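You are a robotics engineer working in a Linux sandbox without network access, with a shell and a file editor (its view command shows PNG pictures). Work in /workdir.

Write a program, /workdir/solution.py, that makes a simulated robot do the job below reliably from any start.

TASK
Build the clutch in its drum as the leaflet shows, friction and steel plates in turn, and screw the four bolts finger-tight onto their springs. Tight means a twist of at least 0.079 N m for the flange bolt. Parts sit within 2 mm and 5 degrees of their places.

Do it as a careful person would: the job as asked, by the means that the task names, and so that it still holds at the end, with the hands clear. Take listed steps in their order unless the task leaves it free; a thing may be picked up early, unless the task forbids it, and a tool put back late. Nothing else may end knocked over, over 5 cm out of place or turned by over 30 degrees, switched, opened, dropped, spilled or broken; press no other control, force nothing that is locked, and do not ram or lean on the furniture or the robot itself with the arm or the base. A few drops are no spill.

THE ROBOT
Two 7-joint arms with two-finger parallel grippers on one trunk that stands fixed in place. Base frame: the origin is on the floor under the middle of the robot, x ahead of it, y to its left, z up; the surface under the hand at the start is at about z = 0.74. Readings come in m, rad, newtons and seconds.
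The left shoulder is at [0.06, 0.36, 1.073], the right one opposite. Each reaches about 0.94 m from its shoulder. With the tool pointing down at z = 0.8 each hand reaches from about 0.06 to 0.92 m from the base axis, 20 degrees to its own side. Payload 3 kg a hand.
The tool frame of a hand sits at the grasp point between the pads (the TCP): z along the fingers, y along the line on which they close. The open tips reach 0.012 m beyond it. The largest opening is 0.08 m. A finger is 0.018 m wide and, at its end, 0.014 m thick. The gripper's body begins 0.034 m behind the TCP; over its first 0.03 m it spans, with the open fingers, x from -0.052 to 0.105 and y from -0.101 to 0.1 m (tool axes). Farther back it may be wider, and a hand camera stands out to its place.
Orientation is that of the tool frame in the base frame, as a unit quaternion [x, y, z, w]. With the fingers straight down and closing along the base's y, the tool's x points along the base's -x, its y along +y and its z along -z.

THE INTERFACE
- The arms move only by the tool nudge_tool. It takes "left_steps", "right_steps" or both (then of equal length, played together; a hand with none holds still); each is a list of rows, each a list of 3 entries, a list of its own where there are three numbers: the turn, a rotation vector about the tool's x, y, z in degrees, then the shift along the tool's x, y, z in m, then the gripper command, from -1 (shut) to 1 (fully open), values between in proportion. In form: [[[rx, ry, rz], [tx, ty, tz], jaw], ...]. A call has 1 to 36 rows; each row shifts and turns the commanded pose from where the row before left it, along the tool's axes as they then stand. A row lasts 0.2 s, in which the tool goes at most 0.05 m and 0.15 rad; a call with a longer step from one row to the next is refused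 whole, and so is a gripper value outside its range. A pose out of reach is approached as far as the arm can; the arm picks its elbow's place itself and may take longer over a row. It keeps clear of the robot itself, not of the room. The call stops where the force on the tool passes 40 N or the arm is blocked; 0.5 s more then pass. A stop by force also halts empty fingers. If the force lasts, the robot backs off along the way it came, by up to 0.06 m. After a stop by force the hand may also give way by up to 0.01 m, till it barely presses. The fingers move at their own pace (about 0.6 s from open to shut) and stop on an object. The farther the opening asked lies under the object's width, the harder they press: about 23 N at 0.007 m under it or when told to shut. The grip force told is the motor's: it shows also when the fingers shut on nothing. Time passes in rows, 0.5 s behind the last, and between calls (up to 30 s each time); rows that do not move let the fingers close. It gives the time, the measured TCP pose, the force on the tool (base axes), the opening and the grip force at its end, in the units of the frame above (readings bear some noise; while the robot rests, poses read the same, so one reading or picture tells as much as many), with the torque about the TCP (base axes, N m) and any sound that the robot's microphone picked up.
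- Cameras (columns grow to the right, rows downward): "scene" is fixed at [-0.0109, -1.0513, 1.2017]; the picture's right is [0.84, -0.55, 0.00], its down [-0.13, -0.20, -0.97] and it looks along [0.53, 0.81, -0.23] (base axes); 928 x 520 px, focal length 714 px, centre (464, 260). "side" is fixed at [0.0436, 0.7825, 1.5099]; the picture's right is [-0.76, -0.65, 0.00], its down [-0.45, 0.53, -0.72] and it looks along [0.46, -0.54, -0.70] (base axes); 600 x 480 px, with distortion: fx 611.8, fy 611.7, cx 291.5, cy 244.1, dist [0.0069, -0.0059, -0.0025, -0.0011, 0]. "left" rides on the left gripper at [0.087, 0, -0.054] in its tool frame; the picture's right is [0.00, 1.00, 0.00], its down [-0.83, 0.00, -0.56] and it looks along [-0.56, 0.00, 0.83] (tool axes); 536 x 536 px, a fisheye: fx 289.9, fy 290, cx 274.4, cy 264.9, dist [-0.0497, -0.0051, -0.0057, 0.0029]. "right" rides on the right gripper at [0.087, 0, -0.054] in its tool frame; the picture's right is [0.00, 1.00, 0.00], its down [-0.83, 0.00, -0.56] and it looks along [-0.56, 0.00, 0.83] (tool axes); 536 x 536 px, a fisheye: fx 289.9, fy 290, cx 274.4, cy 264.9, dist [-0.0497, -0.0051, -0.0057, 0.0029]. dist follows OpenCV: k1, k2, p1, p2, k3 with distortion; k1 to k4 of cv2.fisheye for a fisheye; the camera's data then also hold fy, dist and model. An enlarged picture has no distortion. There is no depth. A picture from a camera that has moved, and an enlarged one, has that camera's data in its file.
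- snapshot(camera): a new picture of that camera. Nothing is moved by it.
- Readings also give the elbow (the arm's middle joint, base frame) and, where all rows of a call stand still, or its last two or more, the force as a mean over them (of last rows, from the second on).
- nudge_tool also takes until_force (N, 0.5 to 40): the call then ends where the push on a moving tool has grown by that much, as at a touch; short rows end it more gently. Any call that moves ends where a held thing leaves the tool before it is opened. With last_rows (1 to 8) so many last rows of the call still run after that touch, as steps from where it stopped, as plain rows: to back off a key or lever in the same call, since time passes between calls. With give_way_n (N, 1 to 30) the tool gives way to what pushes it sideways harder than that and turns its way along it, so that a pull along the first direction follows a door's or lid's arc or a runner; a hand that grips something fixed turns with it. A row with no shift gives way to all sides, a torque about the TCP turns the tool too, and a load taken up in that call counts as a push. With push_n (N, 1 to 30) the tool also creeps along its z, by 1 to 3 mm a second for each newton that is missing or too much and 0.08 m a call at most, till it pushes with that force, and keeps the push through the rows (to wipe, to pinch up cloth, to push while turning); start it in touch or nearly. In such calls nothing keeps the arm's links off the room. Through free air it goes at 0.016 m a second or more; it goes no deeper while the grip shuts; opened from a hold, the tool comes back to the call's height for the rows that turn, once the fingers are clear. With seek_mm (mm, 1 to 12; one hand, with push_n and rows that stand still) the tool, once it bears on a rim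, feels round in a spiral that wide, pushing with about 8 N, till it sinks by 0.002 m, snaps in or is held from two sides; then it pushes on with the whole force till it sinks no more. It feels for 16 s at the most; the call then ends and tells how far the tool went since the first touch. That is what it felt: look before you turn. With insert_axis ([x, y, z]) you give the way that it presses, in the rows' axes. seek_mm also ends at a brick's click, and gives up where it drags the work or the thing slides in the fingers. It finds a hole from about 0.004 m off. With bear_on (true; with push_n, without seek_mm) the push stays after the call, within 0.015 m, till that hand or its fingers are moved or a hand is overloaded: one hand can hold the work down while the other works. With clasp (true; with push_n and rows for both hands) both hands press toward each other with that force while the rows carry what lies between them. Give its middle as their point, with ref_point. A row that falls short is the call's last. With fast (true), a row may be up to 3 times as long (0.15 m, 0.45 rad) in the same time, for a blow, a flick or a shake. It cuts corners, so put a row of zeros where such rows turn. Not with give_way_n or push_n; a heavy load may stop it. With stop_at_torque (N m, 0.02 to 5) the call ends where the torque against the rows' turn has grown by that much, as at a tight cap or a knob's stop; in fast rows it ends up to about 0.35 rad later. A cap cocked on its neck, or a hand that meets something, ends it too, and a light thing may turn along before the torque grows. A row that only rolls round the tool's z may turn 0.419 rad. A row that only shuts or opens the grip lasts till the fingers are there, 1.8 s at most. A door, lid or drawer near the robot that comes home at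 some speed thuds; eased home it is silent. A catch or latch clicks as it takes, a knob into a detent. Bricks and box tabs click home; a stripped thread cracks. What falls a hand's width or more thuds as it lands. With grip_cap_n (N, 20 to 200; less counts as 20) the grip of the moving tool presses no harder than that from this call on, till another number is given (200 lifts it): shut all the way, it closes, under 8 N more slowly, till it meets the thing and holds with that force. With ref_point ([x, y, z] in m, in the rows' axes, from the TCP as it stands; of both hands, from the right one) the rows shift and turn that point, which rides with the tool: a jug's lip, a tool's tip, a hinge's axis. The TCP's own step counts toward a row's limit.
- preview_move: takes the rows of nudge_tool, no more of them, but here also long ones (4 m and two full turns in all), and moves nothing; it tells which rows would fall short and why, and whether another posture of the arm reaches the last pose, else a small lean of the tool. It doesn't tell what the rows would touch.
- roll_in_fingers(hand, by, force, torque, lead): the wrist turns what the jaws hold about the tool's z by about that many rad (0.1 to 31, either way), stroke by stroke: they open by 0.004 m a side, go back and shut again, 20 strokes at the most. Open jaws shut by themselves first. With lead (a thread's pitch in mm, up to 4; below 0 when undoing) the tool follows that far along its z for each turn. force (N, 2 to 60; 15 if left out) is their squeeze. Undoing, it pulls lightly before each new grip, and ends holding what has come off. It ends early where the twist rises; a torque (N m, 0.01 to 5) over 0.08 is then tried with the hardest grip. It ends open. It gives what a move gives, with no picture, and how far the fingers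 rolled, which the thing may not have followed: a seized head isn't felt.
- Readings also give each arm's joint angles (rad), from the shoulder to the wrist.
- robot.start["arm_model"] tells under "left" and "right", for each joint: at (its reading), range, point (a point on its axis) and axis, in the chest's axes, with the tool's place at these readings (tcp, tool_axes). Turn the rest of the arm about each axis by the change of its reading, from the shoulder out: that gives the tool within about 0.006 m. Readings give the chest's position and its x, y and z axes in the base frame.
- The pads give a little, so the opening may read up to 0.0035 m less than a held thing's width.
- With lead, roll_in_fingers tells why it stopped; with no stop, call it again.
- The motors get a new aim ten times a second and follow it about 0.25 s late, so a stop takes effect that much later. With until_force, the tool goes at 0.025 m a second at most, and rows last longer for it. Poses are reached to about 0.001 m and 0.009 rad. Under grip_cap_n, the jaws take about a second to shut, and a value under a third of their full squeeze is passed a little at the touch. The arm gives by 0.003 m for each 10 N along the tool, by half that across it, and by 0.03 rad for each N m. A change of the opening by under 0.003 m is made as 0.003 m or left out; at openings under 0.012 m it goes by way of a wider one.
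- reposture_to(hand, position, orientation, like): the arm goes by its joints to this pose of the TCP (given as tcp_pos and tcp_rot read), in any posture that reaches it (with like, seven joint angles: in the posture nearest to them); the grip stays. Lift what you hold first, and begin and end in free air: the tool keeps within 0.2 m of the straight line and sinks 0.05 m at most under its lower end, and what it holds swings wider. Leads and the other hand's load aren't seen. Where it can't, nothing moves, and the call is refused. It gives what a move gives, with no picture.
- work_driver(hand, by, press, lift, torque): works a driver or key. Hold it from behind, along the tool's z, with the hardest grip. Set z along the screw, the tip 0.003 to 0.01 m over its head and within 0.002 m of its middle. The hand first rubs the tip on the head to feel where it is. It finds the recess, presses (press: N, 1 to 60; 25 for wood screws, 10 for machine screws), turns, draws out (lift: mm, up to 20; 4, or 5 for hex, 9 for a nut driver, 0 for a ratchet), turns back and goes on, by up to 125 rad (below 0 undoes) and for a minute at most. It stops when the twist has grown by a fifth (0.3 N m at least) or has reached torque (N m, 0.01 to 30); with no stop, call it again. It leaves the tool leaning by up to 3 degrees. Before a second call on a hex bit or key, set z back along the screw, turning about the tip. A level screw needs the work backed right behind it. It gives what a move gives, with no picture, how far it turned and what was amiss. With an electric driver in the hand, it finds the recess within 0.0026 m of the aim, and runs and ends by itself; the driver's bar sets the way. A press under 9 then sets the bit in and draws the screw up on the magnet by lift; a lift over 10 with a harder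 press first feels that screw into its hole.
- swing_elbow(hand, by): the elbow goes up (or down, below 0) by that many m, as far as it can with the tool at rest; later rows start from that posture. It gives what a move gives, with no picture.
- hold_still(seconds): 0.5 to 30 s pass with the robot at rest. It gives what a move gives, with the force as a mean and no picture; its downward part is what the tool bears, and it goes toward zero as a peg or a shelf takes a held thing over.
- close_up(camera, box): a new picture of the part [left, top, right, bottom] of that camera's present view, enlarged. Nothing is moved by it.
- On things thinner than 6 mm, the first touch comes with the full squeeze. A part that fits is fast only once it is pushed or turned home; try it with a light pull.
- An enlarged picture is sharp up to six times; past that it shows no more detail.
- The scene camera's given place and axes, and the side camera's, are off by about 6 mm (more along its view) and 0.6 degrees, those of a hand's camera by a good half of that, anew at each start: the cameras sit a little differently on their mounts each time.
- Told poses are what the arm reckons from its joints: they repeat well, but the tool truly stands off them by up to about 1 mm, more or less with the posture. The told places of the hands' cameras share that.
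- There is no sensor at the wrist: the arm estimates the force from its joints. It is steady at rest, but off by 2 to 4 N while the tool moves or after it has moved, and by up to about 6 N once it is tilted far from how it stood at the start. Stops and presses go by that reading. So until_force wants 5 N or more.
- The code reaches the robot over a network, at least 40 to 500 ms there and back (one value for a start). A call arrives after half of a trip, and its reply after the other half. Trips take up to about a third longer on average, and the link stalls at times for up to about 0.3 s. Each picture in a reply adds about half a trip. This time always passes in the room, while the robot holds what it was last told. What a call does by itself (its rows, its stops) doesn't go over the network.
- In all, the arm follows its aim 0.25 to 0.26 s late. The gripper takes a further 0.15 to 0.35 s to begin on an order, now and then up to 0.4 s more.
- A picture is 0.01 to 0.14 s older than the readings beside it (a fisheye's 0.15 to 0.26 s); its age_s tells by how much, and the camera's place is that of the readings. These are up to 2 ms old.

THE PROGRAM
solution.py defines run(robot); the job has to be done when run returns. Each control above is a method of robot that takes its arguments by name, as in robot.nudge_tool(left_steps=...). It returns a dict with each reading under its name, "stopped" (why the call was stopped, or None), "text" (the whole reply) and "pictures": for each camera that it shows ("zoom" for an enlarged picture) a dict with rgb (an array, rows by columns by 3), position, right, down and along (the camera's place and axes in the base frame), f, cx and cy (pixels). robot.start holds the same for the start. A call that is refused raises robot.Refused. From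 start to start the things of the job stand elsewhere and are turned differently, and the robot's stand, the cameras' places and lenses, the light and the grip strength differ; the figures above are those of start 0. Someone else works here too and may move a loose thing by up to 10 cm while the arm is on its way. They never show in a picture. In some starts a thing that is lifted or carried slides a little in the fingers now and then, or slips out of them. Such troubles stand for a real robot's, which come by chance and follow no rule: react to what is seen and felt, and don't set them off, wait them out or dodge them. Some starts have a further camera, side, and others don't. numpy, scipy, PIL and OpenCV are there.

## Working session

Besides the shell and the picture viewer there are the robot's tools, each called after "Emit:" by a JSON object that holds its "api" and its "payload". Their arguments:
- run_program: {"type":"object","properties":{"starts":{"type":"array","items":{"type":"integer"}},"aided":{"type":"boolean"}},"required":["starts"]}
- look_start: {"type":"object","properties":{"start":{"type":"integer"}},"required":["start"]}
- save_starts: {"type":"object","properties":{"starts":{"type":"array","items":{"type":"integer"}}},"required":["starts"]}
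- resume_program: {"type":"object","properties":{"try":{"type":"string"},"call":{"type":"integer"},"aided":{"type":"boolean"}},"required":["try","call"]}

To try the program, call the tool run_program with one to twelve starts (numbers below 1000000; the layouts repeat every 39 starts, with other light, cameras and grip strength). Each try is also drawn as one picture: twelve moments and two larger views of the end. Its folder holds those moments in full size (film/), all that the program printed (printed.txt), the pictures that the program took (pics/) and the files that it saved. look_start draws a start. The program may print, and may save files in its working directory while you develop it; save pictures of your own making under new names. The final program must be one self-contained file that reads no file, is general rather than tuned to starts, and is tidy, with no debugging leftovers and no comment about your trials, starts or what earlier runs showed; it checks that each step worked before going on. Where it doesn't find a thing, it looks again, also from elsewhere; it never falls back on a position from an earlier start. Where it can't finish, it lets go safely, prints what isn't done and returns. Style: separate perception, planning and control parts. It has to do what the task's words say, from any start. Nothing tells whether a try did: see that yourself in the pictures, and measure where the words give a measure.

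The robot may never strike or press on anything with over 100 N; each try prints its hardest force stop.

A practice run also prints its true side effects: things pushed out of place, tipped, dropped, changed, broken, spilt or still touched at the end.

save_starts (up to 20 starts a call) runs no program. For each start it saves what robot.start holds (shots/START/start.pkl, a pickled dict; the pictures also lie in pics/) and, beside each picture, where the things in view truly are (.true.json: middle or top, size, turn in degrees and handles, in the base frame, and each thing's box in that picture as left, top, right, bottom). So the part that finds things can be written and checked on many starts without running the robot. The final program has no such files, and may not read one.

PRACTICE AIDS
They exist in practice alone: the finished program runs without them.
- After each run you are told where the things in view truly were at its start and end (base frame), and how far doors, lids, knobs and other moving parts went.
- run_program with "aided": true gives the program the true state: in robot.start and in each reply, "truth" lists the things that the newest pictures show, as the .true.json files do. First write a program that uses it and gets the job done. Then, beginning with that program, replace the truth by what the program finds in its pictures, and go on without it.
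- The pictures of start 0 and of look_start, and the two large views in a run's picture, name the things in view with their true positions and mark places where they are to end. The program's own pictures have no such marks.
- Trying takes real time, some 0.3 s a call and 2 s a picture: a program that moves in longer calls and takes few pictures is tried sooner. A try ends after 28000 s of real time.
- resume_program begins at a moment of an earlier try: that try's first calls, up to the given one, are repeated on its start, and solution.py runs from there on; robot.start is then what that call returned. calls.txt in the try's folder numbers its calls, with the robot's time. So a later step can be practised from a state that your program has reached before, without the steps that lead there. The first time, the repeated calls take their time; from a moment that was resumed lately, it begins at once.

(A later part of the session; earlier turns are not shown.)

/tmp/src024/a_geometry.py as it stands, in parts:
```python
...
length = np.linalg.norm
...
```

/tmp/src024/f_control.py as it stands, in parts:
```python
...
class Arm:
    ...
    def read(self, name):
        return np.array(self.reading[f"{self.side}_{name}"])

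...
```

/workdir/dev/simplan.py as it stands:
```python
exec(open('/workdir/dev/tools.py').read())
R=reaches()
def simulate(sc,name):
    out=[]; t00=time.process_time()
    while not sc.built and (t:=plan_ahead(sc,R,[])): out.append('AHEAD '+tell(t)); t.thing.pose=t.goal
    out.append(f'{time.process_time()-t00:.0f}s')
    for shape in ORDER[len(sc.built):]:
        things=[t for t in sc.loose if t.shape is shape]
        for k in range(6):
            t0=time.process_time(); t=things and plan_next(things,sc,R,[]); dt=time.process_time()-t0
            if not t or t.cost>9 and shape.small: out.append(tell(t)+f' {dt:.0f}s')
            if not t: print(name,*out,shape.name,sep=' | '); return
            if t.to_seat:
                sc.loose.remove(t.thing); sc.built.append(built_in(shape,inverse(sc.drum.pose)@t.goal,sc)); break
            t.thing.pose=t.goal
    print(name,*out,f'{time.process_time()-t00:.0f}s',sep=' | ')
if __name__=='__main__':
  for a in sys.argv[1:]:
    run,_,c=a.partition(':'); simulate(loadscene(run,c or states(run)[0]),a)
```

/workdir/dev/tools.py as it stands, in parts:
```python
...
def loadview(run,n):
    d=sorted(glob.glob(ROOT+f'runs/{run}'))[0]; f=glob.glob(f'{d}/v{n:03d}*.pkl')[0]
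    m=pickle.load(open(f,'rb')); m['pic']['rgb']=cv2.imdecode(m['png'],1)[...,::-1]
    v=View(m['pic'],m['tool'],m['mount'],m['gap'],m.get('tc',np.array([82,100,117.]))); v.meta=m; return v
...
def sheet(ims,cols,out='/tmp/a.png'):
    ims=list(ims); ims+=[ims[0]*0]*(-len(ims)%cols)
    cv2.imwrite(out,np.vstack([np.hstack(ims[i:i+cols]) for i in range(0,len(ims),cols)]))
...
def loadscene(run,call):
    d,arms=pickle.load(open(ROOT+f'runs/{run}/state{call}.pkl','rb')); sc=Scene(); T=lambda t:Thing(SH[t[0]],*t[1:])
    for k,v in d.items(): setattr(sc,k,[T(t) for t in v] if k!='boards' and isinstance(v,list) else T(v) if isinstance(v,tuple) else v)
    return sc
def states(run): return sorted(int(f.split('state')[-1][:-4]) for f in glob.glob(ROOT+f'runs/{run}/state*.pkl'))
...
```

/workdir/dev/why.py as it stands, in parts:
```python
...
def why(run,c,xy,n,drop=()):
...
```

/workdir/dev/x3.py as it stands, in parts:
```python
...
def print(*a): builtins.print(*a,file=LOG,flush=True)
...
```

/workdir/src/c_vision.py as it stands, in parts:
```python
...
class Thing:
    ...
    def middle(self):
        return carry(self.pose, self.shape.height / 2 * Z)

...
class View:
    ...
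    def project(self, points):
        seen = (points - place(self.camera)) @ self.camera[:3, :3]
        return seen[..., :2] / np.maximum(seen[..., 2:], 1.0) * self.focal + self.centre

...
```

Emit:
{"api": "run_program", "payload": {"starts": [21,22,23,24,25,27,28], "aided": true}}

```text
start 21: the program ran to its end; ended at 108 s after 57 calls; force stops 0; side effects: none; picture: runs/026_start21/film.png
truly, at the start (base frame, m): splined hub middle [0.624, 0.227, 0.763], turned -89.0 degrees; brown friction plate middle [0.639, 0.403, 0.758], turned -86.0 degrees; steel plate middle [0.635, -0.091, 0.758], turned -88.0 degrees; brown friction plate middle [0.629, 0.551, 0.758], turned -72.0 degrees; steel plate middle [0.628, -0.232, 0.758], turned -78.0 degrees; brown friction plate middle [0.791, 0.414, 0.758], turned -58.0 degrees; steel plate middle [0.787, -0.099, 0.758], turned -68.0 degrees; brown friction plate middle [0.78, 0.561, 0.758], turned -44.0 degrees; webbed pressure plate middle [0.826, -0.306, 0.758], turned -9.0 degrees; lifter pin middle [0.669, 0.018, 0.762], turned 171.0 degrees; blue spring middle [0.523, 0.289, 0.753], turned 61.0 degrees; blue spring middle [0.49, 0.17, 0.753], turned 144.0 degrees; blue spring middle [0.787, 0.012, 0.753], turned -141.0 degrees; blue spring middle [0.724, 0.197, 0.761], turned -125.0 degrees; flange bolt middle [0.52, -0.093, 0.754], turned -18.0 degrees; flange bolt middle [0.525, 0.08, 0.754], turned -49.0 degrees
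truly, at the end (base frame, m): splined hub middle [0.624, 0.227, 0.763], turned -89.0 degrees; brown friction plate middle [0.639, 0.403, 0.758], turned -86.0 degrees; steel plate middle [0.635, -0.091, 0.758], turned -88.0 degrees; brown friction plate middle [0.629, 0.551, 0.758], turned -72.0 degrees; steel plate middle [0.628, -0.232, 0.758], turned -78.0 degrees; brown friction plate middle [0.791, 0.414, 0.758], turned -58.0 degrees; steel plate middle [0.787, -0.099, 0.758], turned -68.0 degrees; brown friction plate middle [0.78, 0.561, 0.758], turned -44.0 degrees; webbed pressure plate middle [0.826, -0.306, 0.758], turned -9.0 degrees; lifter pin middle [0.669, 0.018, 0.762], turned 171.0 degrees; blue spring middle [0.523, 0.289, 0.753], turned 61.0 degrees; blue spring middle [0.49, 0.17, 0.753], turned 144.0 degrees; blue spring middle [0.787, 0.012, 0.753], turned -141.0 degrees; blue spring middle [0.724, 0.197, 0.761], turned -125.0 degrees; flange bolt middle [0.52, -0.093, 0.754], turned -18.0 degrees; flange bolt middle [0.525, 0.08, 0.754], turned -49.0 degrees
Not fitted: hub, friction plate, steel plate, friction plate, steel plate, friction plate, steel plate, friction plate, lifter pin, pressure plate, spring, spring, spring, spring, bolt, bolt, bolt, bolt.

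start 22: the program ran to its end; ended at 81 s after 54 calls; force stops 0; side effects: none; picture: runs/026_start22/film.png
truly, at the start (base frame, m): splined hub middle [0.637, 0.256, 0.763], turned -86.0 degrees; brown friction plate middle [0.653, 0.406, 0.758], turned -87.0 degrees; steel plate middle [0.651, -0.097, 0.758], turned -85.0 degrees; brown friction plate middle [0.645, 0.554, 0.758], turned -73.0 degrees; steel plate middle [0.651, -0.238, 0.758], turned -75.0 degrees; brown friction plate middle [0.805, 0.414, 0.758], turned -59.0 degrees; steel plate middle [0.803, -0.097, 0.758], turned -65.0 degrees; brown friction plate middle [0.797, 0.561, 0.758], turned -45.0 degrees; webbed pressure plate middle [0.891, -0.248, 0.759], turned 83.0 degrees; lifter pin middle [0.497, 0.111, 0.753], turned -129.0 degrees; blue spring middle [0.446, 0.078, 0.753], turned 32.0 degrees; blue spring middle [0.526, 0.277, 0.753], turned 120.0 degrees; blue spring middle [0.773, 0.074, 0.761], turned -99.0 degrees; blue spring middle [0.542, 0.216, 0.753], turned -7.0 degrees; flange bolt middle [0.494, 0.043, 0.754], turned -16.0 degrees; flange bolt middle [0.741, 0.248, 0.754], turned 176.0 degrees
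truly, at the end (base frame, m): splined hub middle [0.637, 0.256, 0.763], turned -86.0 degrees; brown friction plate middle [0.653, 0.406, 0.758], turned -87.0 degrees; steel plate middle [0.651, -0.097, 0.758], turned -85.0 degrees; brown friction plate middle [0.645, 0.554, 0.758], turned -73.0 degrees; steel plate middle [0.651, -0.238, 0.758], turned -75.0 degrees; brown friction plate middle [0.805, 0.414, 0.758], turned -59.0 degrees; steel plate middle [0.803, -0.097, 0.758], turned -65.0 degrees; brown friction plate middle [0.797, 0.561, 0.758], turned -45.0 degrees; webbed pressure plate middle [0.891, -0.248, 0.759], turned 83.0 degrees; lifter pin middle [0.497, 0.111, 0.753], turned -129.0 degrees; blue spring middle [0.446, 0.078, 0.753], turned 32.0 degrees; blue spring middle [0.526, 0.277, 0.753], turned 120.0 degrees; blue spring middle [0.773, 0.074, 0.761], turned -99.0 degrees; blue spring middle [0.542, 0.216, 0.753], turned -7.0 degrees; flange bolt middle [0.494, 0.043, 0.754], turned -16.0 degrees; flange bolt middle [0.741, 0.248, 0.754], turned 176.0 degrees
Not fitted: hub, friction plate, steel plate, friction plate, steel plate, friction plate, steel plate, friction plate, lifter pin, pressure plate, spring, spring, spring, spring, bolt, bolt, bolt, bolt.

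start 23: the program ran to its end; ended at 70 s after 52 calls; force stops 0; side effects: none; picture: runs/026_start23/film.png
truly, at the start (base frame, m): splined hub middle [0.57, 0.274, 0.763], turned -81.0 degrees; brown friction plate middle [0.606, 0.431, 0.758], turned -90.0 degrees; steel plate middle [0.602, -0.042, 0.758], turned -85.0 degrees; brown friction plate middle [0.606, 0.579, 0.758], turned -76.0 degrees; steel plate middle [0.601, -0.183, 0.758], turned -75.0 degrees; brown friction plate middle [0.758, 0.431, 0.758], turned -62.0 degrees; steel plate middle [0.754, -0.043, 0.758], turned -65.0 degrees; brown friction plate middle [0.758, 0.579, 0.758], turned -48.0 degrees; webbed pressure plate middle [0.752, -0.282, 0.757], turned -94.0 degrees; lifter pin middle [0.678, 0.101, 0.753], turned 12.0 degrees; blue spring middle [0.792, 0.116, 0.761], turned 171.0 degrees; blue spring middle [0.443, 0.161, 0.753], turned 114.0 degrees; blue spring middle [0.744, 0.066, 0.753], turned -25.0 degrees; blue spring middle [0.806, 0.08, 0.753], turned -111.0 degrees; flange bolt middle [0.725, 0.278, 0.762], turned 67.0 degrees; flange bolt middle [0.47, 0.311, 0.754], turned 13.0 degrees
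truly, at the end (base frame, m): splined hub middle [0.57, 0.274, 0.763], turned -81.0 degrees; brown friction plate middle [0.606, 0.431, 0.758], turned -90.0 degrees; steel plate middle [0.602, -0.042, 0.758], turned -85.0 degrees; brown friction plate middle [0.606, 0.579, 0.758], turned -76.0 degrees; steel plate middle [0.601, -0.183, 0.758], turned -75.0 degrees; brown friction plate middle [0.758, 0.431, 0.758], turned -62.0 degrees; steel plate middle [0.754, -0.043, 0.758], turned -65.0 degrees; brown friction plate middle [0.758, 0.579, 0.758], turned -48.0 degrees; webbed pressure plate middle [0.752, -0.282, 0.757], turned -94.0 degrees; lifter pin middle [0.678, 0.101, 0.753], turned 12.0 degrees; blue spring middle [0.792, 0.116, 0.761], turned 171.0 degrees; blue spring middle [0.443, 0.161, 0.753], turned 114.0 degrees; blue spring middle [0.744, 0.066, 0.753], turned -25.0 degrees; blue spring middle [0.806, 0.08, 0.753], turned -111.0 degrees; flange bolt middle [0.725, 0.278, 0.762], turned 67.0 degrees; flange bolt middle [0.47, 0.311, 0.754], turned 13.0 degrees
Not fitted: hub, friction plate, steel plate, friction plate, steel plate, friction plate, steel plate, friction plate, lifter pin, pressure plate, spring, spring, spring, spring, bolt, bolt, bolt, bolt.

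start 24: the program ran to its end; ended at 196 s after 110 calls; force stops 0; side effects: none; picture: runs/026_start24/film.png
truly, at the start (base frame, m): splined hub middle [0.56, 0.351, 0.763], turned -83.0 degrees; brown friction plate middle [0.568, 0.525, 0.758], turned -92.0 degrees; steel plate middle [0.606, 0.015, 0.758], turned -85.0 degrees; brown friction plate middle [0.574, 0.673, 0.758], turned -78.0 degrees; steel plate middle [0.606, -0.125, 0.758], turned -75.0 degrees; brown friction plate middle [0.72, 0.52, 0.758], turned -64.0 degrees; steel plate middle [0.758, 0.015, 0.758], turned -65.0 degrees; brown friction plate middle [0.726, 0.668, 0.758], turned -50.0 degrees; webbed pressure plate middle [0.771, -0.154, 0.76], turned 45.0 degrees; lifter pin middle [0.8, 0.192, 0.761], turned -38.0 degrees; blue spring middle [0.482, 0.221, 0.753], turned -123.0 degrees; blue spring middle [0.682, 0.386, 0.753], turned -4.0 degrees; blue spring middle [0.477, 0.157, 0.753], turned -60.0 degrees; blue spring middle [0.783, 0.332, 0.761], turned 151.0 degrees; flange bolt middle [0.816, 0.286, 0.762], turned 22.0 degrees; flange bolt middle [0.729, 0.326, 0.762], turned -178.0 degrees
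truly, at the end (base frame, m): splined hub middle [0.56, 0.351, 0.763], turned -83.0 degrees; brown friction plate middle [0.568, 0.525, 0.758], turned -92.0 degrees; steel plate middle [0.606, 0.015, 0.758], turned -85.0 degrees; brown friction plate middle [0.574, 0.673, 0.758], turned -78.0 degrees; steel plate middle [0.606, -0.125, 0.758], turned -75.0 degrees; brown friction plate middle [0.72, 0.52, 0.758], turned -64.0 degrees; steel plate middle [0.758, 0.015, 0.758], turned -65.0 degrees; brown friction plate middle [0.726, 0.668, 0.758], turned -50.0 degrees; webbed pressure plate middle [0.771, -0.154, 0.76], turned 45.0 degrees; lifter pin middle [0.8, 0.192, 0.761], turned -38.0 degrees; blue spring middle [0.482, 0.221, 0.753], turned -123.0 degrees; blue spring middle [0.682, 0.386, 0.753], turned -4.0 degrees; blue spring middle [0.477, 0.157, 0.753], turned -60.0 degrees; blue spring middle [0.783, 0.332, 0.761], turned 151.0 degrees; flange bolt middle [0.816, 0.286, 0.762], turned 22.0 degrees; flange bolt middle [0.729, 0.326, 0.762], turned -178.0 degrees
Not fitted: hub, friction plate, steel plate, friction plate, steel plate, friction plate, steel plate, friction plate, lifter pin, pressure plate, spring, spring, spring, spring, bolt, bolt, bolt, bolt.

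start 25: the program ran to its end; ended at 68 s after 52 calls; force stops 0; side effects: none; picture: runs/026_start25/film.png
truly, at the start (base frame, m): splined hub middle [0.605, 0.234, 0.763], turned -78.0 degrees; brown friction plate middle [0.638, 0.388, 0.758], turned -90.0 degrees; steel plate middle [0.646, -0.099, 0.758], turned -86.0 degrees; brown friction plate middle [0.637, 0.536, 0.758], turned -76.0 degrees; steel plate middle [0.643, -0.24, 0.758], turned -76.0 degrees; brown friction plate middle [0.79, 0.389, 0.758], turned -62.0 degrees; steel plate middle [0.798, -0.103, 0.758], turned -66.0 degrees; brown friction plate middle [0.789, 0.537, 0.758], turned -48.0 degrees; webbed pressure plate middle [0.796, -0.338, 0.758], turned -156.0 degrees; lifter pin middle [0.534, -0.123, 0.753], turned -17.0 degrees; blue spring middle [0.812, 0.272, 0.753], turned -7.0 degrees; blue spring middle [0.776, 0.258, 0.753], turned 143.0 degrees; blue spring middle [0.484, 0.084, 0.753], turned 108.0 degrees; blue spring middle [0.768, 0.076, 0.761], turned -170.0 degrees; flange bolt middle [0.533, 0.09, 0.754], turned -12.0 degrees; flange bolt middle [0.636, 0.102, 0.763], turned 162.0 degrees
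truly, at the end (base frame, m): splined hub middle [0.605, 0.234, 0.763], turned -78.0 degrees; brown friction plate middle [0.638, 0.388, 0.758], turned -90.0 degrees; steel plate middle [0.646, -0.099, 0.758], turned -86.0 degrees; brown friction plate middle [0.637, 0.536, 0.758], turned -76.0 degrees; steel plate middle [0.643, -0.24, 0.758], turned -76.0 degrees; brown friction plate middle [0.79, 0.389, 0.758], turned -62.0 degrees; steel plate middle [0.798, -0.103, 0.758], turned -66.0 degrees; brown friction plate middle [0.789, 0.537, 0.758], turned -48.0 degrees; webbed pressure plate middle [0.796, -0.338, 0.758], turned -156.0 degrees; lifter pin middle [0.534, -0.123, 0.753], turned -17.0 degrees; blue spring middle [0.812, 0.272, 0.753], turned -7.0 degrees; blue spring middle [0.776, 0.258, 0.753], turned 143.0 degrees; blue spring middle [0.484, 0.084, 0.753], turned 108.0 degrees; blue spring middle [0.768, 0.076, 0.761], turned -170.0 degrees; flange bolt middle [0.533, 0.09, 0.754], turned -12.0 degrees; flange bolt middle [0.636, 0.102, 0.763], turned 162.0 degrees
Not fitted: hub, friction plate, steel plate, friction plate, steel plate, friction plate, steel plate, friction plate, lifter pin, pressure plate, spring, spring, spring, spring, bolt, bolt, bolt, bolt.

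start 27: the program ran to its end; ended at 77 s after 52 calls; force stops 0; side effects: none; picture: runs/026_start27/film.png
truly, at the start (base frame, m): splined hub middle [0.562, 0.328, 0.763], turned -92.0 degrees; brown friction plate middle [0.606, 0.481, 0.758], turned -90.0 degrees; steel plate middle [0.573, 0.006, 0.758], turned -82.0 degrees; brown friction plate middle [0.606, 0.629, 0.758], turned -76.0 degrees; steel plate middle [0.579, -0.134, 0.758], turned -73.0 degrees; brown friction plate middle [0.758, 0.481, 0.758], turned -62.0 degrees; steel plate middle [0.725, 0.013, 0.758], turned -63.0 degrees; brown friction plate middle [0.758, 0.629, 0.758], turned -48.0 degrees; webbed pressure plate middle [0.736, -0.208, 0.759], turned 73.0 degrees; lifter pin middle [0.448, 0.239, 0.753], turned 72.0 degrees; blue spring middle [0.68, 0.307, 0.761], turned -112.0 degrees; blue spring middle [0.76, 0.37, 0.753], turned -117.0 degrees; blue spring middle [0.516, 0.223, 0.762], turned -180.0 degrees; blue spring middle [0.464, 0.533, 0.753], turned 177.0 degrees; flange bolt middle [0.66, 0.154, 0.754], turned 163.0 degrees; flange bolt middle [0.477, 0.137, 0.754], turned 137.0 degrees
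truly, at the end (base frame, m): splined hub middle [0.562, 0.328, 0.763], turned -92.0 degrees; brown friction plate middle [0.606, 0.481, 0.758], turned -90.0 degrees; steel plate middle [0.573, 0.006, 0.758], turned -82.0 degrees; brown friction plate middle [0.606, 0.629, 0.758], turned -76.0 degrees; steel plate middle [0.579, -0.134, 0.758], turned -73.0 degrees; brown friction plate middle [0.758, 0.481, 0.758], turned -62.0 degrees; steel plate middle [0.725, 0.013, 0.758], turned -63.0 degrees; brown friction plate middle [0.758, 0.629, 0.758], turned -48.0 degrees; webbed pressure plate middle [0.736, -0.208, 0.759], turned 73.0 degrees; lifter pin middle [0.448, 0.239, 0.753], turned 72.0 degrees; blue spring middle [0.68, 0.307, 0.761], turned -112.0 degrees; blue spring middle [0.76, 0.37, 0.753], turned -117.0 degrees; blue spring middle [0.516, 0.223, 0.762], turned -180.0 degrees; blue spring middle [0.464, 0.533, 0.753], turned 177.0 degrees; flange bolt middle [0.66, 0.154, 0.754], turned 163.0 degrees; flange bolt middle [0.477, 0.137, 0.754], turned 137.0 degrees
Not fitted: hub, friction plate, steel plate, friction plate, steel plate, friction plate, steel plate, friction plate, lifter pin, pressure plate, spring, spring, spring, spring, bolt, bolt, bolt, bolt.

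start 28: the program ran to its end; ended at 78 s after 52 calls; force stops 0; side effects: none; picture: runs/026_start28/film.png
truly, at the start (base frame, m): splined hub middle [0.559, 0.333, 0.763], turned -66.0 degrees; brown friction plate middle [0.59, 0.515, 0.758], turned -94.0 degrees; steel plate middle [0.6, 0.012, 0.758], turned -89.0 degrees; brown friction plate middle [0.602, 0.662, 0.758], turned -80.0 degrees; steel plate middle [0.591, -0.128, 0.758], turned -79.0 degrees; brown friction plate middle [0.742, 0.503, 0.758], turned -66.0 degrees; steel plate middle [0.752, 0.002, 0.758], turned -69.0 degrees; brown friction plate middle [0.753, 0.651, 0.758], turned -52.0 degrees; webbed pressure plate middle [0.799, -0.187, 0.759], turned -6.0 degrees; lifter pin middle [0.614, 0.196, 0.762], turned 123.0 degrees; blue spring middle [0.784, 0.128, 0.753], turned -134.0 degrees; blue spring middle [0.415, 0.33, 0.753], turned 100.0 degrees; blue spring middle [0.562, 0.122, 0.762], turned 128.0 degrees; blue spring middle [0.683, 0.189, 0.761], turned 56.0 degrees; flange bolt middle [0.461, 0.301, 0.754], turned 61.0 degrees; flange bolt middle [0.438, 0.194, 0.754], turned 92.0 degrees
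truly, at the end (base frame, m): splined hub middle [0.559, 0.333, 0.763], turned -66.0 degrees; brown friction plate middle [0.59, 0.515, 0.758], turned -94.0 degrees; steel plate middle [0.6, 0.012, 0.758], turned -89.0 degrees; brown friction plate middle [0.602, 0.662, 0.758], turned -80.0 degrees; steel plate middle [0.591, -0.128, 0.758], turned -79.0 degrees; brown friction plate middle [0.742, 0.503, 0.758], turned -66.0 degrees; steel plate middle [0.752, 0.002, 0.758], turned -69.0 degrees; brown friction plate middle [0.753, 0.651, 0.758], turned -52.0 degrees; webbed pressure plate middle [0.799, -0.187, 0.759], turned -6.0 degrees; lifter pin middle [0.614, 0.196, 0.762], turned 123.0 degrees; blue spring middle [0.784, 0.128, 0.753], turned -134.0 degrees; blue spring middle [0.415, 0.33, 0.753], turned 100.0 degrees; blue spring middle [0.562, 0.122, 0.762], turned 128.0 degrees; blue spring middle [0.683, 0.189, 0.761], turned 56.0 degrees; flange bolt middle [0.461, 0.301, 0.754], turned 61.0 degrees; flange bolt middle [0.438, 0.194, 0.754], turned 92.0 degrees
Not fitted: hub, friction plate, steel plate, friction plate, steel plate, friction plate, steel plate, friction plate, lifter pin, pressure plate, spring, spring, spring, spring, bolt, bolt, bolt, bolt.
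```

Emit:
{"api": "run_program", "payload": {"starts": [29,30,34,35,36,38,39,40], "aided": true}}

```text
start 29: the program ran to its end; ended at 92 s after 52 calls; force stops 0; side effects: none; picture: runs/027_start29/film.png
truly, at the start (base frame, m): splined hub middle [0.498, 0.237, 0.763], turned 10.0 degrees; brown friction plate middle [0.606, 0.399, 0.758], turned -93.0 degrees; steel plate middle [0.656, -0.084, 0.758], turned -85.0 degrees; brown friction plate middle [0.614, 0.547, 0.758], turned -79.0 degrees; steel plate middle [0.656, -0.225, 0.758], turned -75.0 degrees; brown friction plate middle [0.758, 0.392, 0.758], turned -65.0 degrees; steel plate middle [0.808, -0.084, 0.758], turned -65.0 degrees; brown friction plate middle [0.765, 0.54, 0.758], turned -51.0 degrees; webbed pressure plate middle [0.879, -0.296, 0.757], turned -143.0 degrees; lifter pin middle [0.863, 0.039, 0.753], turned -110.0 degrees; blue spring middle [0.573, 0.042, 0.762], turned 94.0 degrees; blue spring middle [0.719, 0.277, 0.753], turned 26.0 degrees; blue spring middle [0.766, 0.075, 0.761], turned 83.0 degrees; blue spring middle [0.679, 0.251, 0.753], turned 79.0 degrees; flange bolt middle [0.528, -0.059, 0.754], turned -180.0 degrees; flange bolt middle [0.53, 0.037, 0.754], turned 143.0 degrees
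truly, at the end (base frame, m): splined hub middle [0.498, 0.237, 0.763], turned 10.0 degrees; brown friction plate middle [0.606, 0.399, 0.758], turned -93.0 degrees; steel plate middle [0.656, -0.084, 0.758], turned -85.0 degrees; brown friction plate middle [0.614, 0.547, 0.758], turned -79.0 degrees; steel plate middle [0.656, -0.225, 0.758], turned -75.0 degrees; brown friction plate middle [0.758, 0.392, 0.758], turned -65.0 degrees; steel plate middle [0.808, -0.084, 0.758], turned -65.0 degrees; brown friction plate middle [0.765, 0.54, 0.758], turned -51.0 degrees; webbed pressure plate middle [0.879, -0.296, 0.757], turned -143.0 degrees; lifter pin middle [0.863, 0.039, 0.753], turned -110.0 degrees; blue spring middle [0.573, 0.042, 0.762], turned 94.0 degrees; blue spring middle [0.719, 0.277, 0.753], turned 26.0 degrees; blue spring middle [0.766, 0.075, 0.761], turned 83.0 degrees; blue spring middle [0.679, 0.251, 0.753], turned 79.0 degrees; flange bolt middle [0.528, -0.059, 0.754], turned -180.0 degrees; flange bolt middle [0.53, 0.037, 0.754], turned 143.0 degrees
Not fitted: hub, friction plate, steel plate, friction plate, steel plate, friction plate, steel plate, friction plate, lifter pin, pressure plate, spring, spring, spring, spring, bolt, bolt, bolt, bolt.

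start 30: the program ran to its end; ended at 76 s after 52 calls; force stops 0; side effects: none; picture: runs/027_start30/film.png
truly, at the start (base frame, m): splined hub middle [0.492, 0.325, 0.763], turned -117.0 degrees; brown friction plate middle [0.656, 0.431, 0.758], turned -90.0 degrees; steel plate middle [0.637, -0.049, 0.758], turned -83.0 degrees; brown friction plate middle [0.656, 0.579, 0.758], turned -76.0 degrees; steel plate middle [0.642, -0.19, 0.758], turned -73.0 degrees; brown friction plate middle [0.808, 0.431, 0.758], turned -62.0 degrees; steel plate middle [0.789, -0.044, 0.758], turned -63.0 degrees; brown friction plate middle [0.808, 0.579, 0.758], turned -48.0 degrees; webbed pressure plate middle [0.828, -0.215, 0.76], turned 111.0 degrees; lifter pin middle [0.825, 0.308, 0.753], turned 45.0 degrees; blue spring middle [0.453, -0.018, 0.753], turned 29.0 degrees; blue spring middle [0.431, 0.07, 0.753], turned -101.0 degrees; blue spring middle [0.838, 0.076, 0.753], turned 101.0 degrees; blue spring middle [0.473, 0.04, 0.753], turned 97.0 degrees; flange bolt middle [0.783, 0.107, 0.754], turned -17.0 degrees; flange bolt middle [0.545, 0.461, 0.754], turned -86.0 degrees
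truly, at the end (base frame, m): splined hub middle [0.492, 0.325, 0.763], turned -117.0 degrees; brown friction plate middle [0.656, 0.431, 0.758], turned -90.0 degrees; steel plate middle [0.637, -0.049, 0.758], turned -83.0 degrees; brown friction plate middle [0.656, 0.579, 0.758], turned -76.0 degrees; steel plate middle [0.642, -0.19, 0.758], turned -73.0 degrees; brown friction plate middle [0.808, 0.431, 0.758], turned -62.0 degrees; steel plate middle [0.789, -0.044, 0.758], turned -63.0 degrees; brown friction plate middle [0.808, 0.579, 0.758], turned -48.0 degrees; webbed pressure plate middle [0.828, -0.215, 0.76], turned 111.0 degrees; lifter pin middle [0.825, 0.308, 0.753], turned 45.0 degrees; blue spring middle [0.453, -0.018, 0.753], turned 29.0 degrees; blue spring middle [0.431, 0.07, 0.753], turned -101.0 degrees; blue spring middle [0.838, 0.076, 0.753], turned 101.0 degrees; blue spring middle [0.473, 0.04, 0.753], turned 97.0 degrees; flange bolt middle [0.783, 0.107, 0.754], turned -17.0 degrees; flange bolt middle [0.545, 0.461, 0.754], turned -86.0 degrees
Not fitted: hub, friction plate, steel plate, friction plate, steel plate, friction plate, steel plate, friction plate, lifter pin, pressure plate, spring, spring, spring, spring, bolt, bolt, bolt, bolt.

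start 34: the program ran to its end; ended at 122 s after 61 calls; force stops 0; side effects: none; picture: runs/027_start34/film.png
truly, at the start (base frame, m): splined hub middle [0.554, 0.271, 0.763], turned -95.0 degrees; brown friction plate middle [0.606, 0.431, 0.758], turned -90.0 degrees; steel plate middle [0.579, -0.046, 0.758], turned -87.0 degrees; brown friction plate middle [0.606, 0.579, 0.758], turned -76.0 degrees; steel plate middle [0.575, -0.186, 0.758], turned -77.0 degrees; brown friction plate middle [0.758, 0.431, 0.758], turned -62.0 degrees; steel plate middle [0.731, -0.051, 0.758], turned -67.0 degrees; brown friction plate middle [0.758, 0.579, 0.758], turned -48.0 degrees; webbed pressure plate middle [0.727, -0.191, 0.76], turned -72.0 degrees; lifter pin middle [0.459, 0.207, 0.753], turned -99.0 degrees; blue spring middle [0.428, 0.017, 0.753], turned -163.0 degrees; blue spring middle [0.66, 0.306, 0.753], turned 171.0 degrees; blue spring middle [0.703, 0.318, 0.753], turned 132.0 degrees; blue spring middle [0.484, 0.057, 0.753], turned -86.0 degrees; flange bolt middle [0.493, 0.165, 0.754], turned 94.0 degrees; flange bolt middle [0.787, 0.11, 0.754], turned 92.0 degrees
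truly, at the end (base frame, m): splined hub middle [0.554, 0.271, 0.763], turned -95.0 degrees; brown friction plate middle [0.606, 0.431, 0.758], turned -90.0 degrees; steel plate middle [0.579, -0.046, 0.758], turned -87.0 degrees; brown friction plate middle [0.606, 0.579, 0.758], turned -76.0 degrees; steel plate middle [0.575, -0.186, 0.758], turned -77.0 degrees; brown friction plate middle [0.758, 0.431, 0.758], turned -62.0 degrees; steel plate middle [0.731, -0.051, 0.758], turned -67.0 degrees; brown friction plate middle [0.758, 0.579, 0.758], turned -48.0 degrees; webbed pressure plate middle [0.727, -0.191, 0.76], turned -72.0 degrees; lifter pin middle [0.459, 0.207, 0.753], turned -99.0 degrees; blue spring middle [0.428, 0.017, 0.753], turned -163.0 degrees; blue spring middle [0.66, 0.306, 0.753], turned 171.0 degrees; blue spring middle [0.703, 0.318, 0.753], turned 132.0 degrees; blue spring middle [0.484, 0.057, 0.753], turned -86.0 degrees; flange bolt middle [0.493, 0.165, 0.754], turned 94.0 degrees; flange bolt middle [0.787, 0.11, 0.754], turned 92.0 degrees
Not fitted: hub, friction plate, steel plate, friction plate, steel plate, friction plate, steel plate, friction plate, lifter pin, pressure plate, spring, spring, spring, spring, bolt, bolt, bolt, bolt.

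start 35: the program ran to its end; ended at 119 s after 61 calls; force stops 0; side effects: none; picture: runs/027_start35/film.png
truly, at the start (base frame, m): splined hub middle [0.575, 0.325, 0.763], turned -78.0 degrees; brown friction plate middle [0.519, 0.506, 0.758], turned -94.0 degrees; steel plate middle [0.606, 0.016, 0.758], turned -85.0 degrees; brown friction plate middle [0.53, 0.654, 0.758], turned -80.0 degrees; steel plate middle [0.606, -0.125, 0.758], turned -75.0 degrees; brown friction plate middle [0.671, 0.495, 0.758], turned -66.0 degrees; steel plate middle [0.758, 0.016, 0.758], turned -65.0 degrees; brown friction plate middle [0.682, 0.643, 0.758], turned -52.0 degrees; webbed pressure plate middle [0.783, -0.179, 0.76], turned -13.0 degrees; lifter pin middle [0.442, 0.206, 0.753], turned 114.0 degrees; blue spring middle [0.808, 0.131, 0.753], turned 131.0 degrees; blue spring middle [0.781, 0.362, 0.753], turned -6.0 degrees; blue spring middle [0.434, 0.133, 0.753], turned 173.0 degrees; blue spring middle [0.691, 0.193, 0.761], turned -4.0 degrees; flange bolt middle [0.471, 0.336, 0.754], turned -149.0 degrees; flange bolt middle [0.505, -0.011, 0.754], turned 47.0 degrees
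truly, at the end (base frame, m): splined hub middle [0.575, 0.325, 0.763], turned -78.0 degrees; brown friction plate middle [0.519, 0.506, 0.758], turned -94.0 degrees; steel plate middle [0.606, 0.016, 0.758], turned -85.0 degrees; brown friction plate middle [0.53, 0.654, 0.758], turned -80.0 degrees; steel plate middle [0.606, -0.125, 0.758], turned -75.0 degrees; brown friction plate middle [0.671, 0.495, 0.758], turned -66.0 degrees; steel plate middle [0.758, 0.016, 0.758], turned -65.0 degrees; brown friction plate middle [0.682, 0.643, 0.758], turned -52.0 degrees; webbed pressure plate middle [0.783, -0.179, 0.76], turned -13.0 degrees; lifter pin middle [0.442, 0.206, 0.753], turned 114.0 degrees; blue spring middle [0.808, 0.131, 0.753], turned 131.0 degrees; blue spring middle [0.781, 0.362, 0.753], turned -6.0 degrees; blue spring middle [0.434, 0.133, 0.753], turned 173.0 degrees; blue spring middle [0.691, 0.193, 0.761], turned -4.0 degrees; flange bolt middle [0.471, 0.336, 0.754], turned -149.0 degrees; flange bolt middle [0.505, -0.011, 0.754], turned 47.0 degrees
Not fitted: hub, friction plate, steel plate, friction plate, steel plate, friction plate, steel plate, friction plate, lifter pin, pressure plate, spring, spring, spring, spring, bolt, bolt, bolt, bolt.

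start 36: the program ran to its end; ended at 159 s after 73 calls; force stops 0; side effects: none; picture: runs/027_start36/film.png
truly, at the start (base frame, m): splined hub middle [0.581, 0.173, 0.763], turned -173.0 degrees; brown friction plate middle [0.598, 0.353, 0.758], turned -78.0 degrees; steel plate middle [0.603, -0.153, 0.758], turned -84.0 degrees; brown friction plate middle [0.568, 0.498, 0.758], turned -64.0 degrees; steel plate middle [0.604, -0.294, 0.758], turned -74.0 degrees; brown friction plate middle [0.747, 0.384, 0.758], turned -50.0 degrees; steel plate middle [0.755, -0.152, 0.758], turned -65.0 degrees; brown friction plate middle [0.717, 0.529, 0.758], turned -36.0 degrees; webbed pressure plate middle [0.814, -0.323, 0.76], turned 33.0 degrees; lifter pin middle [0.726, 0.22, 0.753], turned -6.0 degrees; blue spring middle [0.632, 0.005, 0.762], turned -43.0 degrees; blue spring middle [0.45, 0.006, 0.753], turned 127.0 degrees; blue spring middle [0.735, 0.006, 0.753], turned -92.0 degrees; blue spring middle [0.814, 0.041, 0.761], turned 77.0 degrees; flange bolt middle [0.489, -0.039, 0.754], turned -122.0 degrees; flange bolt middle [0.457, -0.11, 0.754], turned -29.0 degrees
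truly, at the end (base frame, m): splined hub middle [0.581, 0.173, 0.763], turned -173.0 degrees; brown friction plate middle [0.598, 0.353, 0.758], turned -78.0 degrees; steel plate middle [0.603, -0.153, 0.758], turned -84.0 degrees; brown friction plate middle [0.568, 0.498, 0.758], turned -64.0 degrees; steel plate middle [0.604, -0.294, 0.758], turned -74.0 degrees; brown friction plate middle [0.747, 0.384, 0.758], turned -50.0 degrees; steel plate middle [0.755, -0.152, 0.758], turned -65.0 degrees; brown friction plate middle [0.717, 0.529, 0.758], turned -36.0 degrees; webbed pressure plate middle [0.814, -0.323, 0.76], turned 33.0 degrees; lifter pin middle [0.726, 0.22, 0.753], turned -6.0 degrees; blue spring middle [0.632, 0.005, 0.762], turned -43.0 degrees; blue spring middle [0.45, 0.006, 0.753], turned 127.0 degrees; blue spring middle [0.735, 0.006, 0.753], turned -92.0 degrees; blue spring middle [0.814, 0.041, 0.761], turned 77.0 degrees; flange bolt middle [0.489, -0.039, 0.754], turned -122.0 degrees; flange bolt middle [0.457, -0.11, 0.754], turned -29.0 degrees
Not fitted: hub, friction plate, steel plate, friction plate, steel plate, friction plate, steel plate, friction plate, lifter pin, pressure plate, spring, spring, spring, spring, bolt, bolt, bolt, bolt.

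start 38: the program ran to its end; ended at 111 s after 57 calls; force stops 0; side effects: none; picture: runs/027_start38/film.png
truly, at the start (base frame, m): splined hub middle [0.532, 0.281, 0.763], turned 81.0 degrees; brown friction plate middle [0.606, 0.431, 0.758], turned -90.0 degrees; steel plate middle [0.606, -0.034, 0.758], turned -85.0 degrees; brown friction plate middle [0.606, 0.579, 0.758], turned -76.0 degrees; steel plate middle [0.606, -0.175, 0.758], turned -75.0 degrees; brown friction plate middle [0.758, 0.431, 0.758], turned -62.0 degrees; steel plate middle [0.758, -0.034, 0.758], turned -65.0 degrees; brown friction plate middle [0.758, 0.579, 0.758], turned -48.0 degrees; webbed pressure plate middle [0.781, -0.195, 0.76], turned -108.0 degrees; lifter pin middle [0.493, -0.079, 0.753], turned 57.0 degrees; blue spring middle [0.643, 0.303, 0.753], turned 68.0 degrees; blue spring middle [0.624, 0.241, 0.753], turned -107.0 degrees; blue spring middle [0.779, 0.315, 0.753], turned 55.0 degrees; blue spring middle [0.804, 0.098, 0.748], turned -4.0 degrees; flange bolt middle [0.687, 0.319, 0.754], turned -167.0 degrees; flange bolt middle [0.456, 0.115, 0.754], turned -125.0 degrees
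truly, at the end (base frame, m): splined hub middle [0.532, 0.281, 0.763], turned 81.0 degrees; brown friction plate middle [0.606, 0.431, 0.758], turned -90.0 degrees; steel plate middle [0.606, -0.034, 0.758], turned -85.0 degrees; brown friction plate middle [0.606, 0.579, 0.758], turned -76.0 degrees; steel plate middle [0.606, -0.175, 0.758], turned -75.0 degrees; brown friction plate middle [0.758, 0.431, 0.758], turned -62.0 degrees; steel plate middle [0.758, -0.034, 0.758], turned -65.0 degrees; brown friction plate middle [0.758, 0.579, 0.758], turned -48.0 degrees; webbed pressure plate middle [0.781, -0.195, 0.76], turned -108.0 degrees; lifter pin middle [0.493, -0.079, 0.753], turned 57.0 degrees; blue spring middle [0.643, 0.303, 0.753], turned 68.0 degrees; blue spring middle [0.624, 0.241, 0.753], turned -107.0 degrees; blue spring middle [0.779, 0.315, 0.753], turned 55.0 degrees; blue spring middle [0.804, 0.098, 0.748], turned -4.0 degrees; flange bolt middle [0.687, 0.319, 0.754], turned -167.0 degrees; flange bolt middle [0.456, 0.115, 0.754], turned -125.0 degrees
Not fitted: hub, friction plate, steel plate, friction plate, steel plate, friction plate, steel plate, friction plate, lifter pin, pressure plate, spring, spring, spring, spring, bolt, bolt, bolt, bolt.

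start 39: the program ran to its end; ended at 82 s after 54 calls; force stops 0; side effects: none; picture: runs/027_start39/film.png
truly, at the start (base frame, m): splined hub middle [0.581, 0.235, 0.763], turned -86.0 degrees; brown friction plate middle [0.547, 0.416, 0.758], turned -97.0 degrees; steel plate middle [0.606, -0.085, 0.758], turned -85.0 degrees; brown friction plate middle [0.566, 0.562, 0.758], turned -83.0 degrees; steel plate middle [0.606, -0.225, 0.758], turned -75.0 degrees; brown friction plate middle [0.697, 0.396, 0.758], turned -69.0 degrees; steel plate middle [0.758, -0.085, 0.758], turned -65.0 degrees; brown friction plate middle [0.716, 0.543, 0.758], turned -55.0 degrees; webbed pressure plate middle [0.843, -0.26, 0.758], turned -146.0 degrees; lifter pin middle [0.503, -0.114, 0.753], turned 84.0 degrees; blue spring middle [0.693, 0.206, 0.761], turned 157.0 degrees; blue spring middle [0.425, 0.083, 0.753], turned 82.0 degrees; blue spring middle [0.678, 0.032, 0.753], turned -164.0 degrees; blue spring middle [0.459, 0.087, 0.753], turned -3.0 degrees; flange bolt middle [0.774, 0.044, 0.754], turned 100.0 degrees; flange bolt middle [0.721, 0.073, 0.762], turned 90.0 degrees
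truly, at the end (base frame, m): splined hub middle [0.581, 0.235, 0.763], turned -86.0 degrees; brown friction plate middle [0.547, 0.416, 0.758], turned -97.0 degrees; steel plate middle [0.606, -0.085, 0.758], turned -85.0 degrees; brown friction plate middle [0.566, 0.562, 0.758], turned -83.0 degrees; steel plate middle [0.606, -0.225, 0.758], turned -75.0 degrees; brown friction plate middle [0.697, 0.396, 0.758], turned -69.0 degrees; steel plate middle [0.758, -0.085, 0.758], turned -65.0 degrees; brown friction plate middle [0.716, 0.543, 0.758], turned -55.0 degrees; webbed pressure plate middle [0.843, -0.26, 0.758], turned -146.0 degrees; lifter pin middle [0.503, -0.114, 0.753], turned 84.0 degrees; blue spring middle [0.693, 0.206, 0.761], turned 157.0 degrees; blue spring middle [0.425, 0.083, 0.753], turned 82.0 degrees; blue spring middle [0.678, 0.032, 0.753], turned -164.0 degrees; blue spring middle [0.459, 0.087, 0.753], turned -3.0 degrees; flange bolt middle [0.774, 0.044, 0.754], turned 100.0 degrees; flange bolt middle [0.721, 0.073, 0.762], turned 90.0 degrees
Not fitted: hub, friction plate, steel plate, friction plate, steel plate, friction plate, steel plate, friction plate, lifter pin, pressure plate, spring, spring, spring, spring, bolt, bolt, bolt, bolt.

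start 40: the program ran to its end; ended at 114 s after 57 calls; force stops 0; side effects: none; picture: runs/027_start40/film.png
truly, at the start (base frame, m): splined hub middle [0.48, 0.226, 0.763], turned -4.0 degrees; brown friction plate middle [0.605, 0.399, 0.758], turned -95.0 degrees; steel plate middle [0.644, -0.126, 0.758], turned -82.0 degrees; brown friction plate middle [0.617, 0.547, 0.758], turned -81.0 degrees; steel plate middle [0.651, -0.266, 0.758], turned -72.0 degrees; brown friction plate middle [0.757, 0.387, 0.758], turned -67.0 degrees; steel plate middle [0.795, -0.118, 0.758], turned -62.0 degrees; brown friction plate middle [0.769, 0.534, 0.758], turned -53.0 degrees; webbed pressure plate middle [0.802, -0.288, 0.76], turned 114.0 degrees; lifter pin middle [0.854, 0.273, 0.753], turned -73.0 degrees; blue spring middle [0.434, 0.084, 0.753], turned 73.0 degrees; blue spring middle [0.511, 0.007, 0.753], turned 151.0 degrees; blue spring middle [0.855, -0.005, 0.753], turned 162.0 degrees; blue spring middle [0.758, 0.231, 0.761], turned 23.0 degrees; flange bolt middle [0.851, 0.053, 0.754], turned 22.0 degrees; flange bolt middle [0.657, 0.144, 0.763], turned -176.0 degrees
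truly, at the end (base frame, m): splined hub middle [0.48, 0.226, 0.763], turned -4.0 degrees; brown friction plate middle [0.605, 0.399, 0.758], turned -95.0 degrees; steel plate middle [0.644, -0.126, 0.758], turned -82.0 degrees; brown friction plate middle [0.617, 0.547, 0.758], turned -81.0 degrees; steel plate middle [0.651, -0.266, 0.758], turned -72.0 degrees; brown friction plate middle [0.757, 0.387, 0.758], turned -67.0 degrees; steel plate middle [0.795, -0.118, 0.758], turned -62.0 degrees; brown friction plate middle [0.769, 0.534, 0.758], turned -53.0 degrees; webbed pressure plate middle [0.802, -0.288, 0.76], turned 114.0 degrees; lifter pin middle [0.854, 0.273, 0.753], turned -73.0 degrees; blue spring middle [0.434, 0.084, 0.753], turned 73.0 degrees; blue spring middle [0.511, 0.007, 0.753], turned 151.0 degrees; blue spring middle [0.855, -0.005, 0.753], turned 162.0 degrees; blue spring middle [0.758, 0.231, 0.761], turned 23.0 degrees; flange bolt middle [0.851, 0.053, 0.754], turned 22.0 degrees; flange bolt middle [0.657, 0.144, 0.763], turned -176.0 degrees
Not fitted: hub, friction plate, steel plate, friction plate, steel plate, friction plate, steel plate, friction plate, lifter pin, pressure plate, spring, spring, spring, spring, bolt, bolt, bolt, bolt.
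```

```bash
cd /workdir; for r in $(ls runs | grep -E "^02[67]"); do echo "$r $(grep SURVEY runs/$r/log.txt | awk '{printf "n=%d rails %s ",NF-6,$6; for(i=7;i<=NF;i++){split($i,a,","); if(a[4]+0<0.6||substr(a[3],2)+0>10) printf "%s ",$i}}') leaf $(grep leafle runs/$r/log.txt | awk '{print $8,$9,$11,$14}') drum $(grep "drum" runs/$r/log.txt | tail -1| awk '{print $7,$8}') $(grep -c strays runs/$r/log.txt)"; done;  ls runs | grep -E "^02[67]" | OMP_NUM_THREADS=1 OPENBLAS_NUM_THREADS=1 xargs -n 1 -P 2 python dev/simplan.py
```

```text
026_start21 n=18 rails 7 fri(629,550,L0,0.52) pre(826,-307,L4,0.51) bol(781,288,L68,0.72)  leaf (892.6 149.1 -0.3 0.52 drum (797.3 149.4 0
026_start22 n=18 rails 7  leaf (892.9 149.5 -0.2 0.50 drum (796.8 149.4 0
026_start23 n=18 rails 7 fri(607,579,L0,0.57)  leaf (850.4 201.5 0.7 0.48 drum (747.0 199.2 0
026_start24 n=18 rails 7 fri(720,520,L2,0.55)  leaf (843.2 249.9 -0.1 0.43 drum (747.2 250.4 0
026_start25 n=18 rails 7 fri(788,537,L0,0.59) fri(636,535,L0,0.55)  leaf (898.0 171.9 0.4 0.49 drum (796.9 150.5 0
026_start27 n=18 rails 7 fri(757,629,L1,0.57) fri(606,629,L0,0.56)  leaf (850.1 238.4 -0.8 0.43 drum (746.8 249.6 0
026_start28 n=18 rails 7 pre(796,-188,L5,0.55)  leaf (843.4 251.3 0.0 0.46 drum (746.7 251.7 0
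027_start29 n=18 rails 7 pre(883,-299,L4,0.54) fri(607,400,L0,0.54)  leaf (902.0 121.4 -0.0 0.45 drum (797.2 150.3 0
027_start30 n=18 rails 7 fri(806,580,L0,0.55) fri(655,580,L0,0.54)  leaf (892.5 200.2 0.1 0.45 drum (796.5 201.0 0
027_start34 n=18 rails 7 fri(606,578,L0,0.52)  leaf (843.6 198.2 0.1 0.51 drum (747.1 199.9 0
027_start35 n=18 rails 7 fri(680,642,L0,0.53) fri(529,653,L0,0.51)  leaf (842.5 248.5 0.0 0.43 drum (746.4 249.9 0
027_start36 n=18 rails 7 fri(569,500,L1,0.50)  leaf (849.2 67.7 -0.5 0.44 drum (747.4 99.4 0
027_start38 n=18 rails 7 fri(757,579,L0,0.58) fri(606,579,L0,0.56) spr(803,98,L88,0.72)  leaf (842.7 200.4 -0.1 0.39 drum (747.0 200.5 0
027_start39 n=18 rails 7 fri(567,563,L0,0.54)  leaf (844.0 150.4 0.1 0.59 drum (747.5 150.3 0
027_start40 n=18 rails 7 fri(768,534,L0,0.56) fri(616,545,L0,0.53) bol(670,165,L179,0.73)  leaf (892.3 150.9 0.1 0.42 drum (796.9 150.2 0
026_start22 | 1s | 6s
026_start21 | 3s | bol(781,288,L68) l c16.2 g7.1 w19 -76/8->-90/60 seat 1s | 10s
026_start23 | 3s | 12s
026_start24 | 3s | bol(816,286,L1) l c9.7 g4.3 w12 21/5->0/5 seat 1s | 11s
026_start25 | 3s | 10s
026_start27 | 1s | 7s
026_start28 | 1s | 7s
027_start30 | 2s | spr(836,78,L1) l c10.2 g2.2 w16 140/11->-135/10 seat 2s | 9s
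027_start34 | 2s | bol(809,153,L0) l c11.5 g5.0 w12 -22/5->0/5 seat 1s | 7s
027_start29 | AHEAD lif(862,39,L0) l c47.3 g27.4 w19 -80/30->10/30 rest0 | 25s | 31s
027_start35 | 1s | 10s
027_start36 | 3s | spr(814,40,L0) l c14.4 g7.2 w16 -7/10->-30/10 seat 2s | 12s
027_start39 | 2s | 11s
027_start38 | 30s | NONE 16s | spring
027_start40 | AHEAD bol(850,53,L1) l c19.2 g4.3 w12 -47/21->0/20 rest0 | 53s | spr(854,-4,L1) l c13.5 g8.1 w16 -30/31->-45/30 seat 2s | bol(670,165,L179) l c31.1 g18.5 w6 0/0->0/0 rest179 21s | bol(440,-20,L179) l c46.6 g7.9 w19 2/50->30/18 rest112 2s | bol(396,-82,L112) l c20.6 g7.8 w19 30/52->-90/60 seat 2s | 89s
```

```bash
cd /workdir; cat > /tmp/w.py <<'E'
__name__='x'
exec(open('/workdir/dev/why.py').read())
ims=[]
for run,xy in (('027_start38',(803,98)),('027_start29',(862,39))):
    a=why(run,0,xy,0); sc=loadscene(run,states(run)[0])
    print([(t.shape.name[:3],t.middle.round()) for t in sc.loose if length(t.middle[:2]-xy)<130])
    v=loadview(run,28); u=v.project(np.array([*xy,750.])).astype(int); im=cv2.copyMakeBorder(v.rgb[...,::-1],200,200,200,200,0)[u[1]+70:u[1]+330,u[0]+70:u[0]+330]
    ims+=[cv2.resize(x,(416,416)) for x in (a,cv2.convertScaleAbs(im,alpha=1.2))]
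sheet(ims,2,'/tmp/b.png')
E
python /tmp/w.py
```

```text
027_start38 spring [804.04 111.02 747.92 -91.18  87.56] axis [-0.07 -1.    0.04] drum [746.98 200.47] leaf [842.74 200.44  -0.1 ]
   left {'finger': 8014, 'hand': 518} 0 []
   right {'finger': 8014, 'hand': 518} 0 []
[('spr', array([803.,  98., 748.]))]
027_start29 lifter pin [862.53  39.26 740.58   0.     0.48] axis [-0.01  0.01  1.  ] drum [797.22 150.33] leaf [901.95 121.42  -0.01]
   left {'hand': 18037, 'strain': 209, 'finger': 4578} 0 []
   right {'hand': 18037, 'strain': 209, 'finger': 4578} 0 []
[('lif', array([862.,  39., 754.])), ('spr', array([766.,  75., 762.]))]
```

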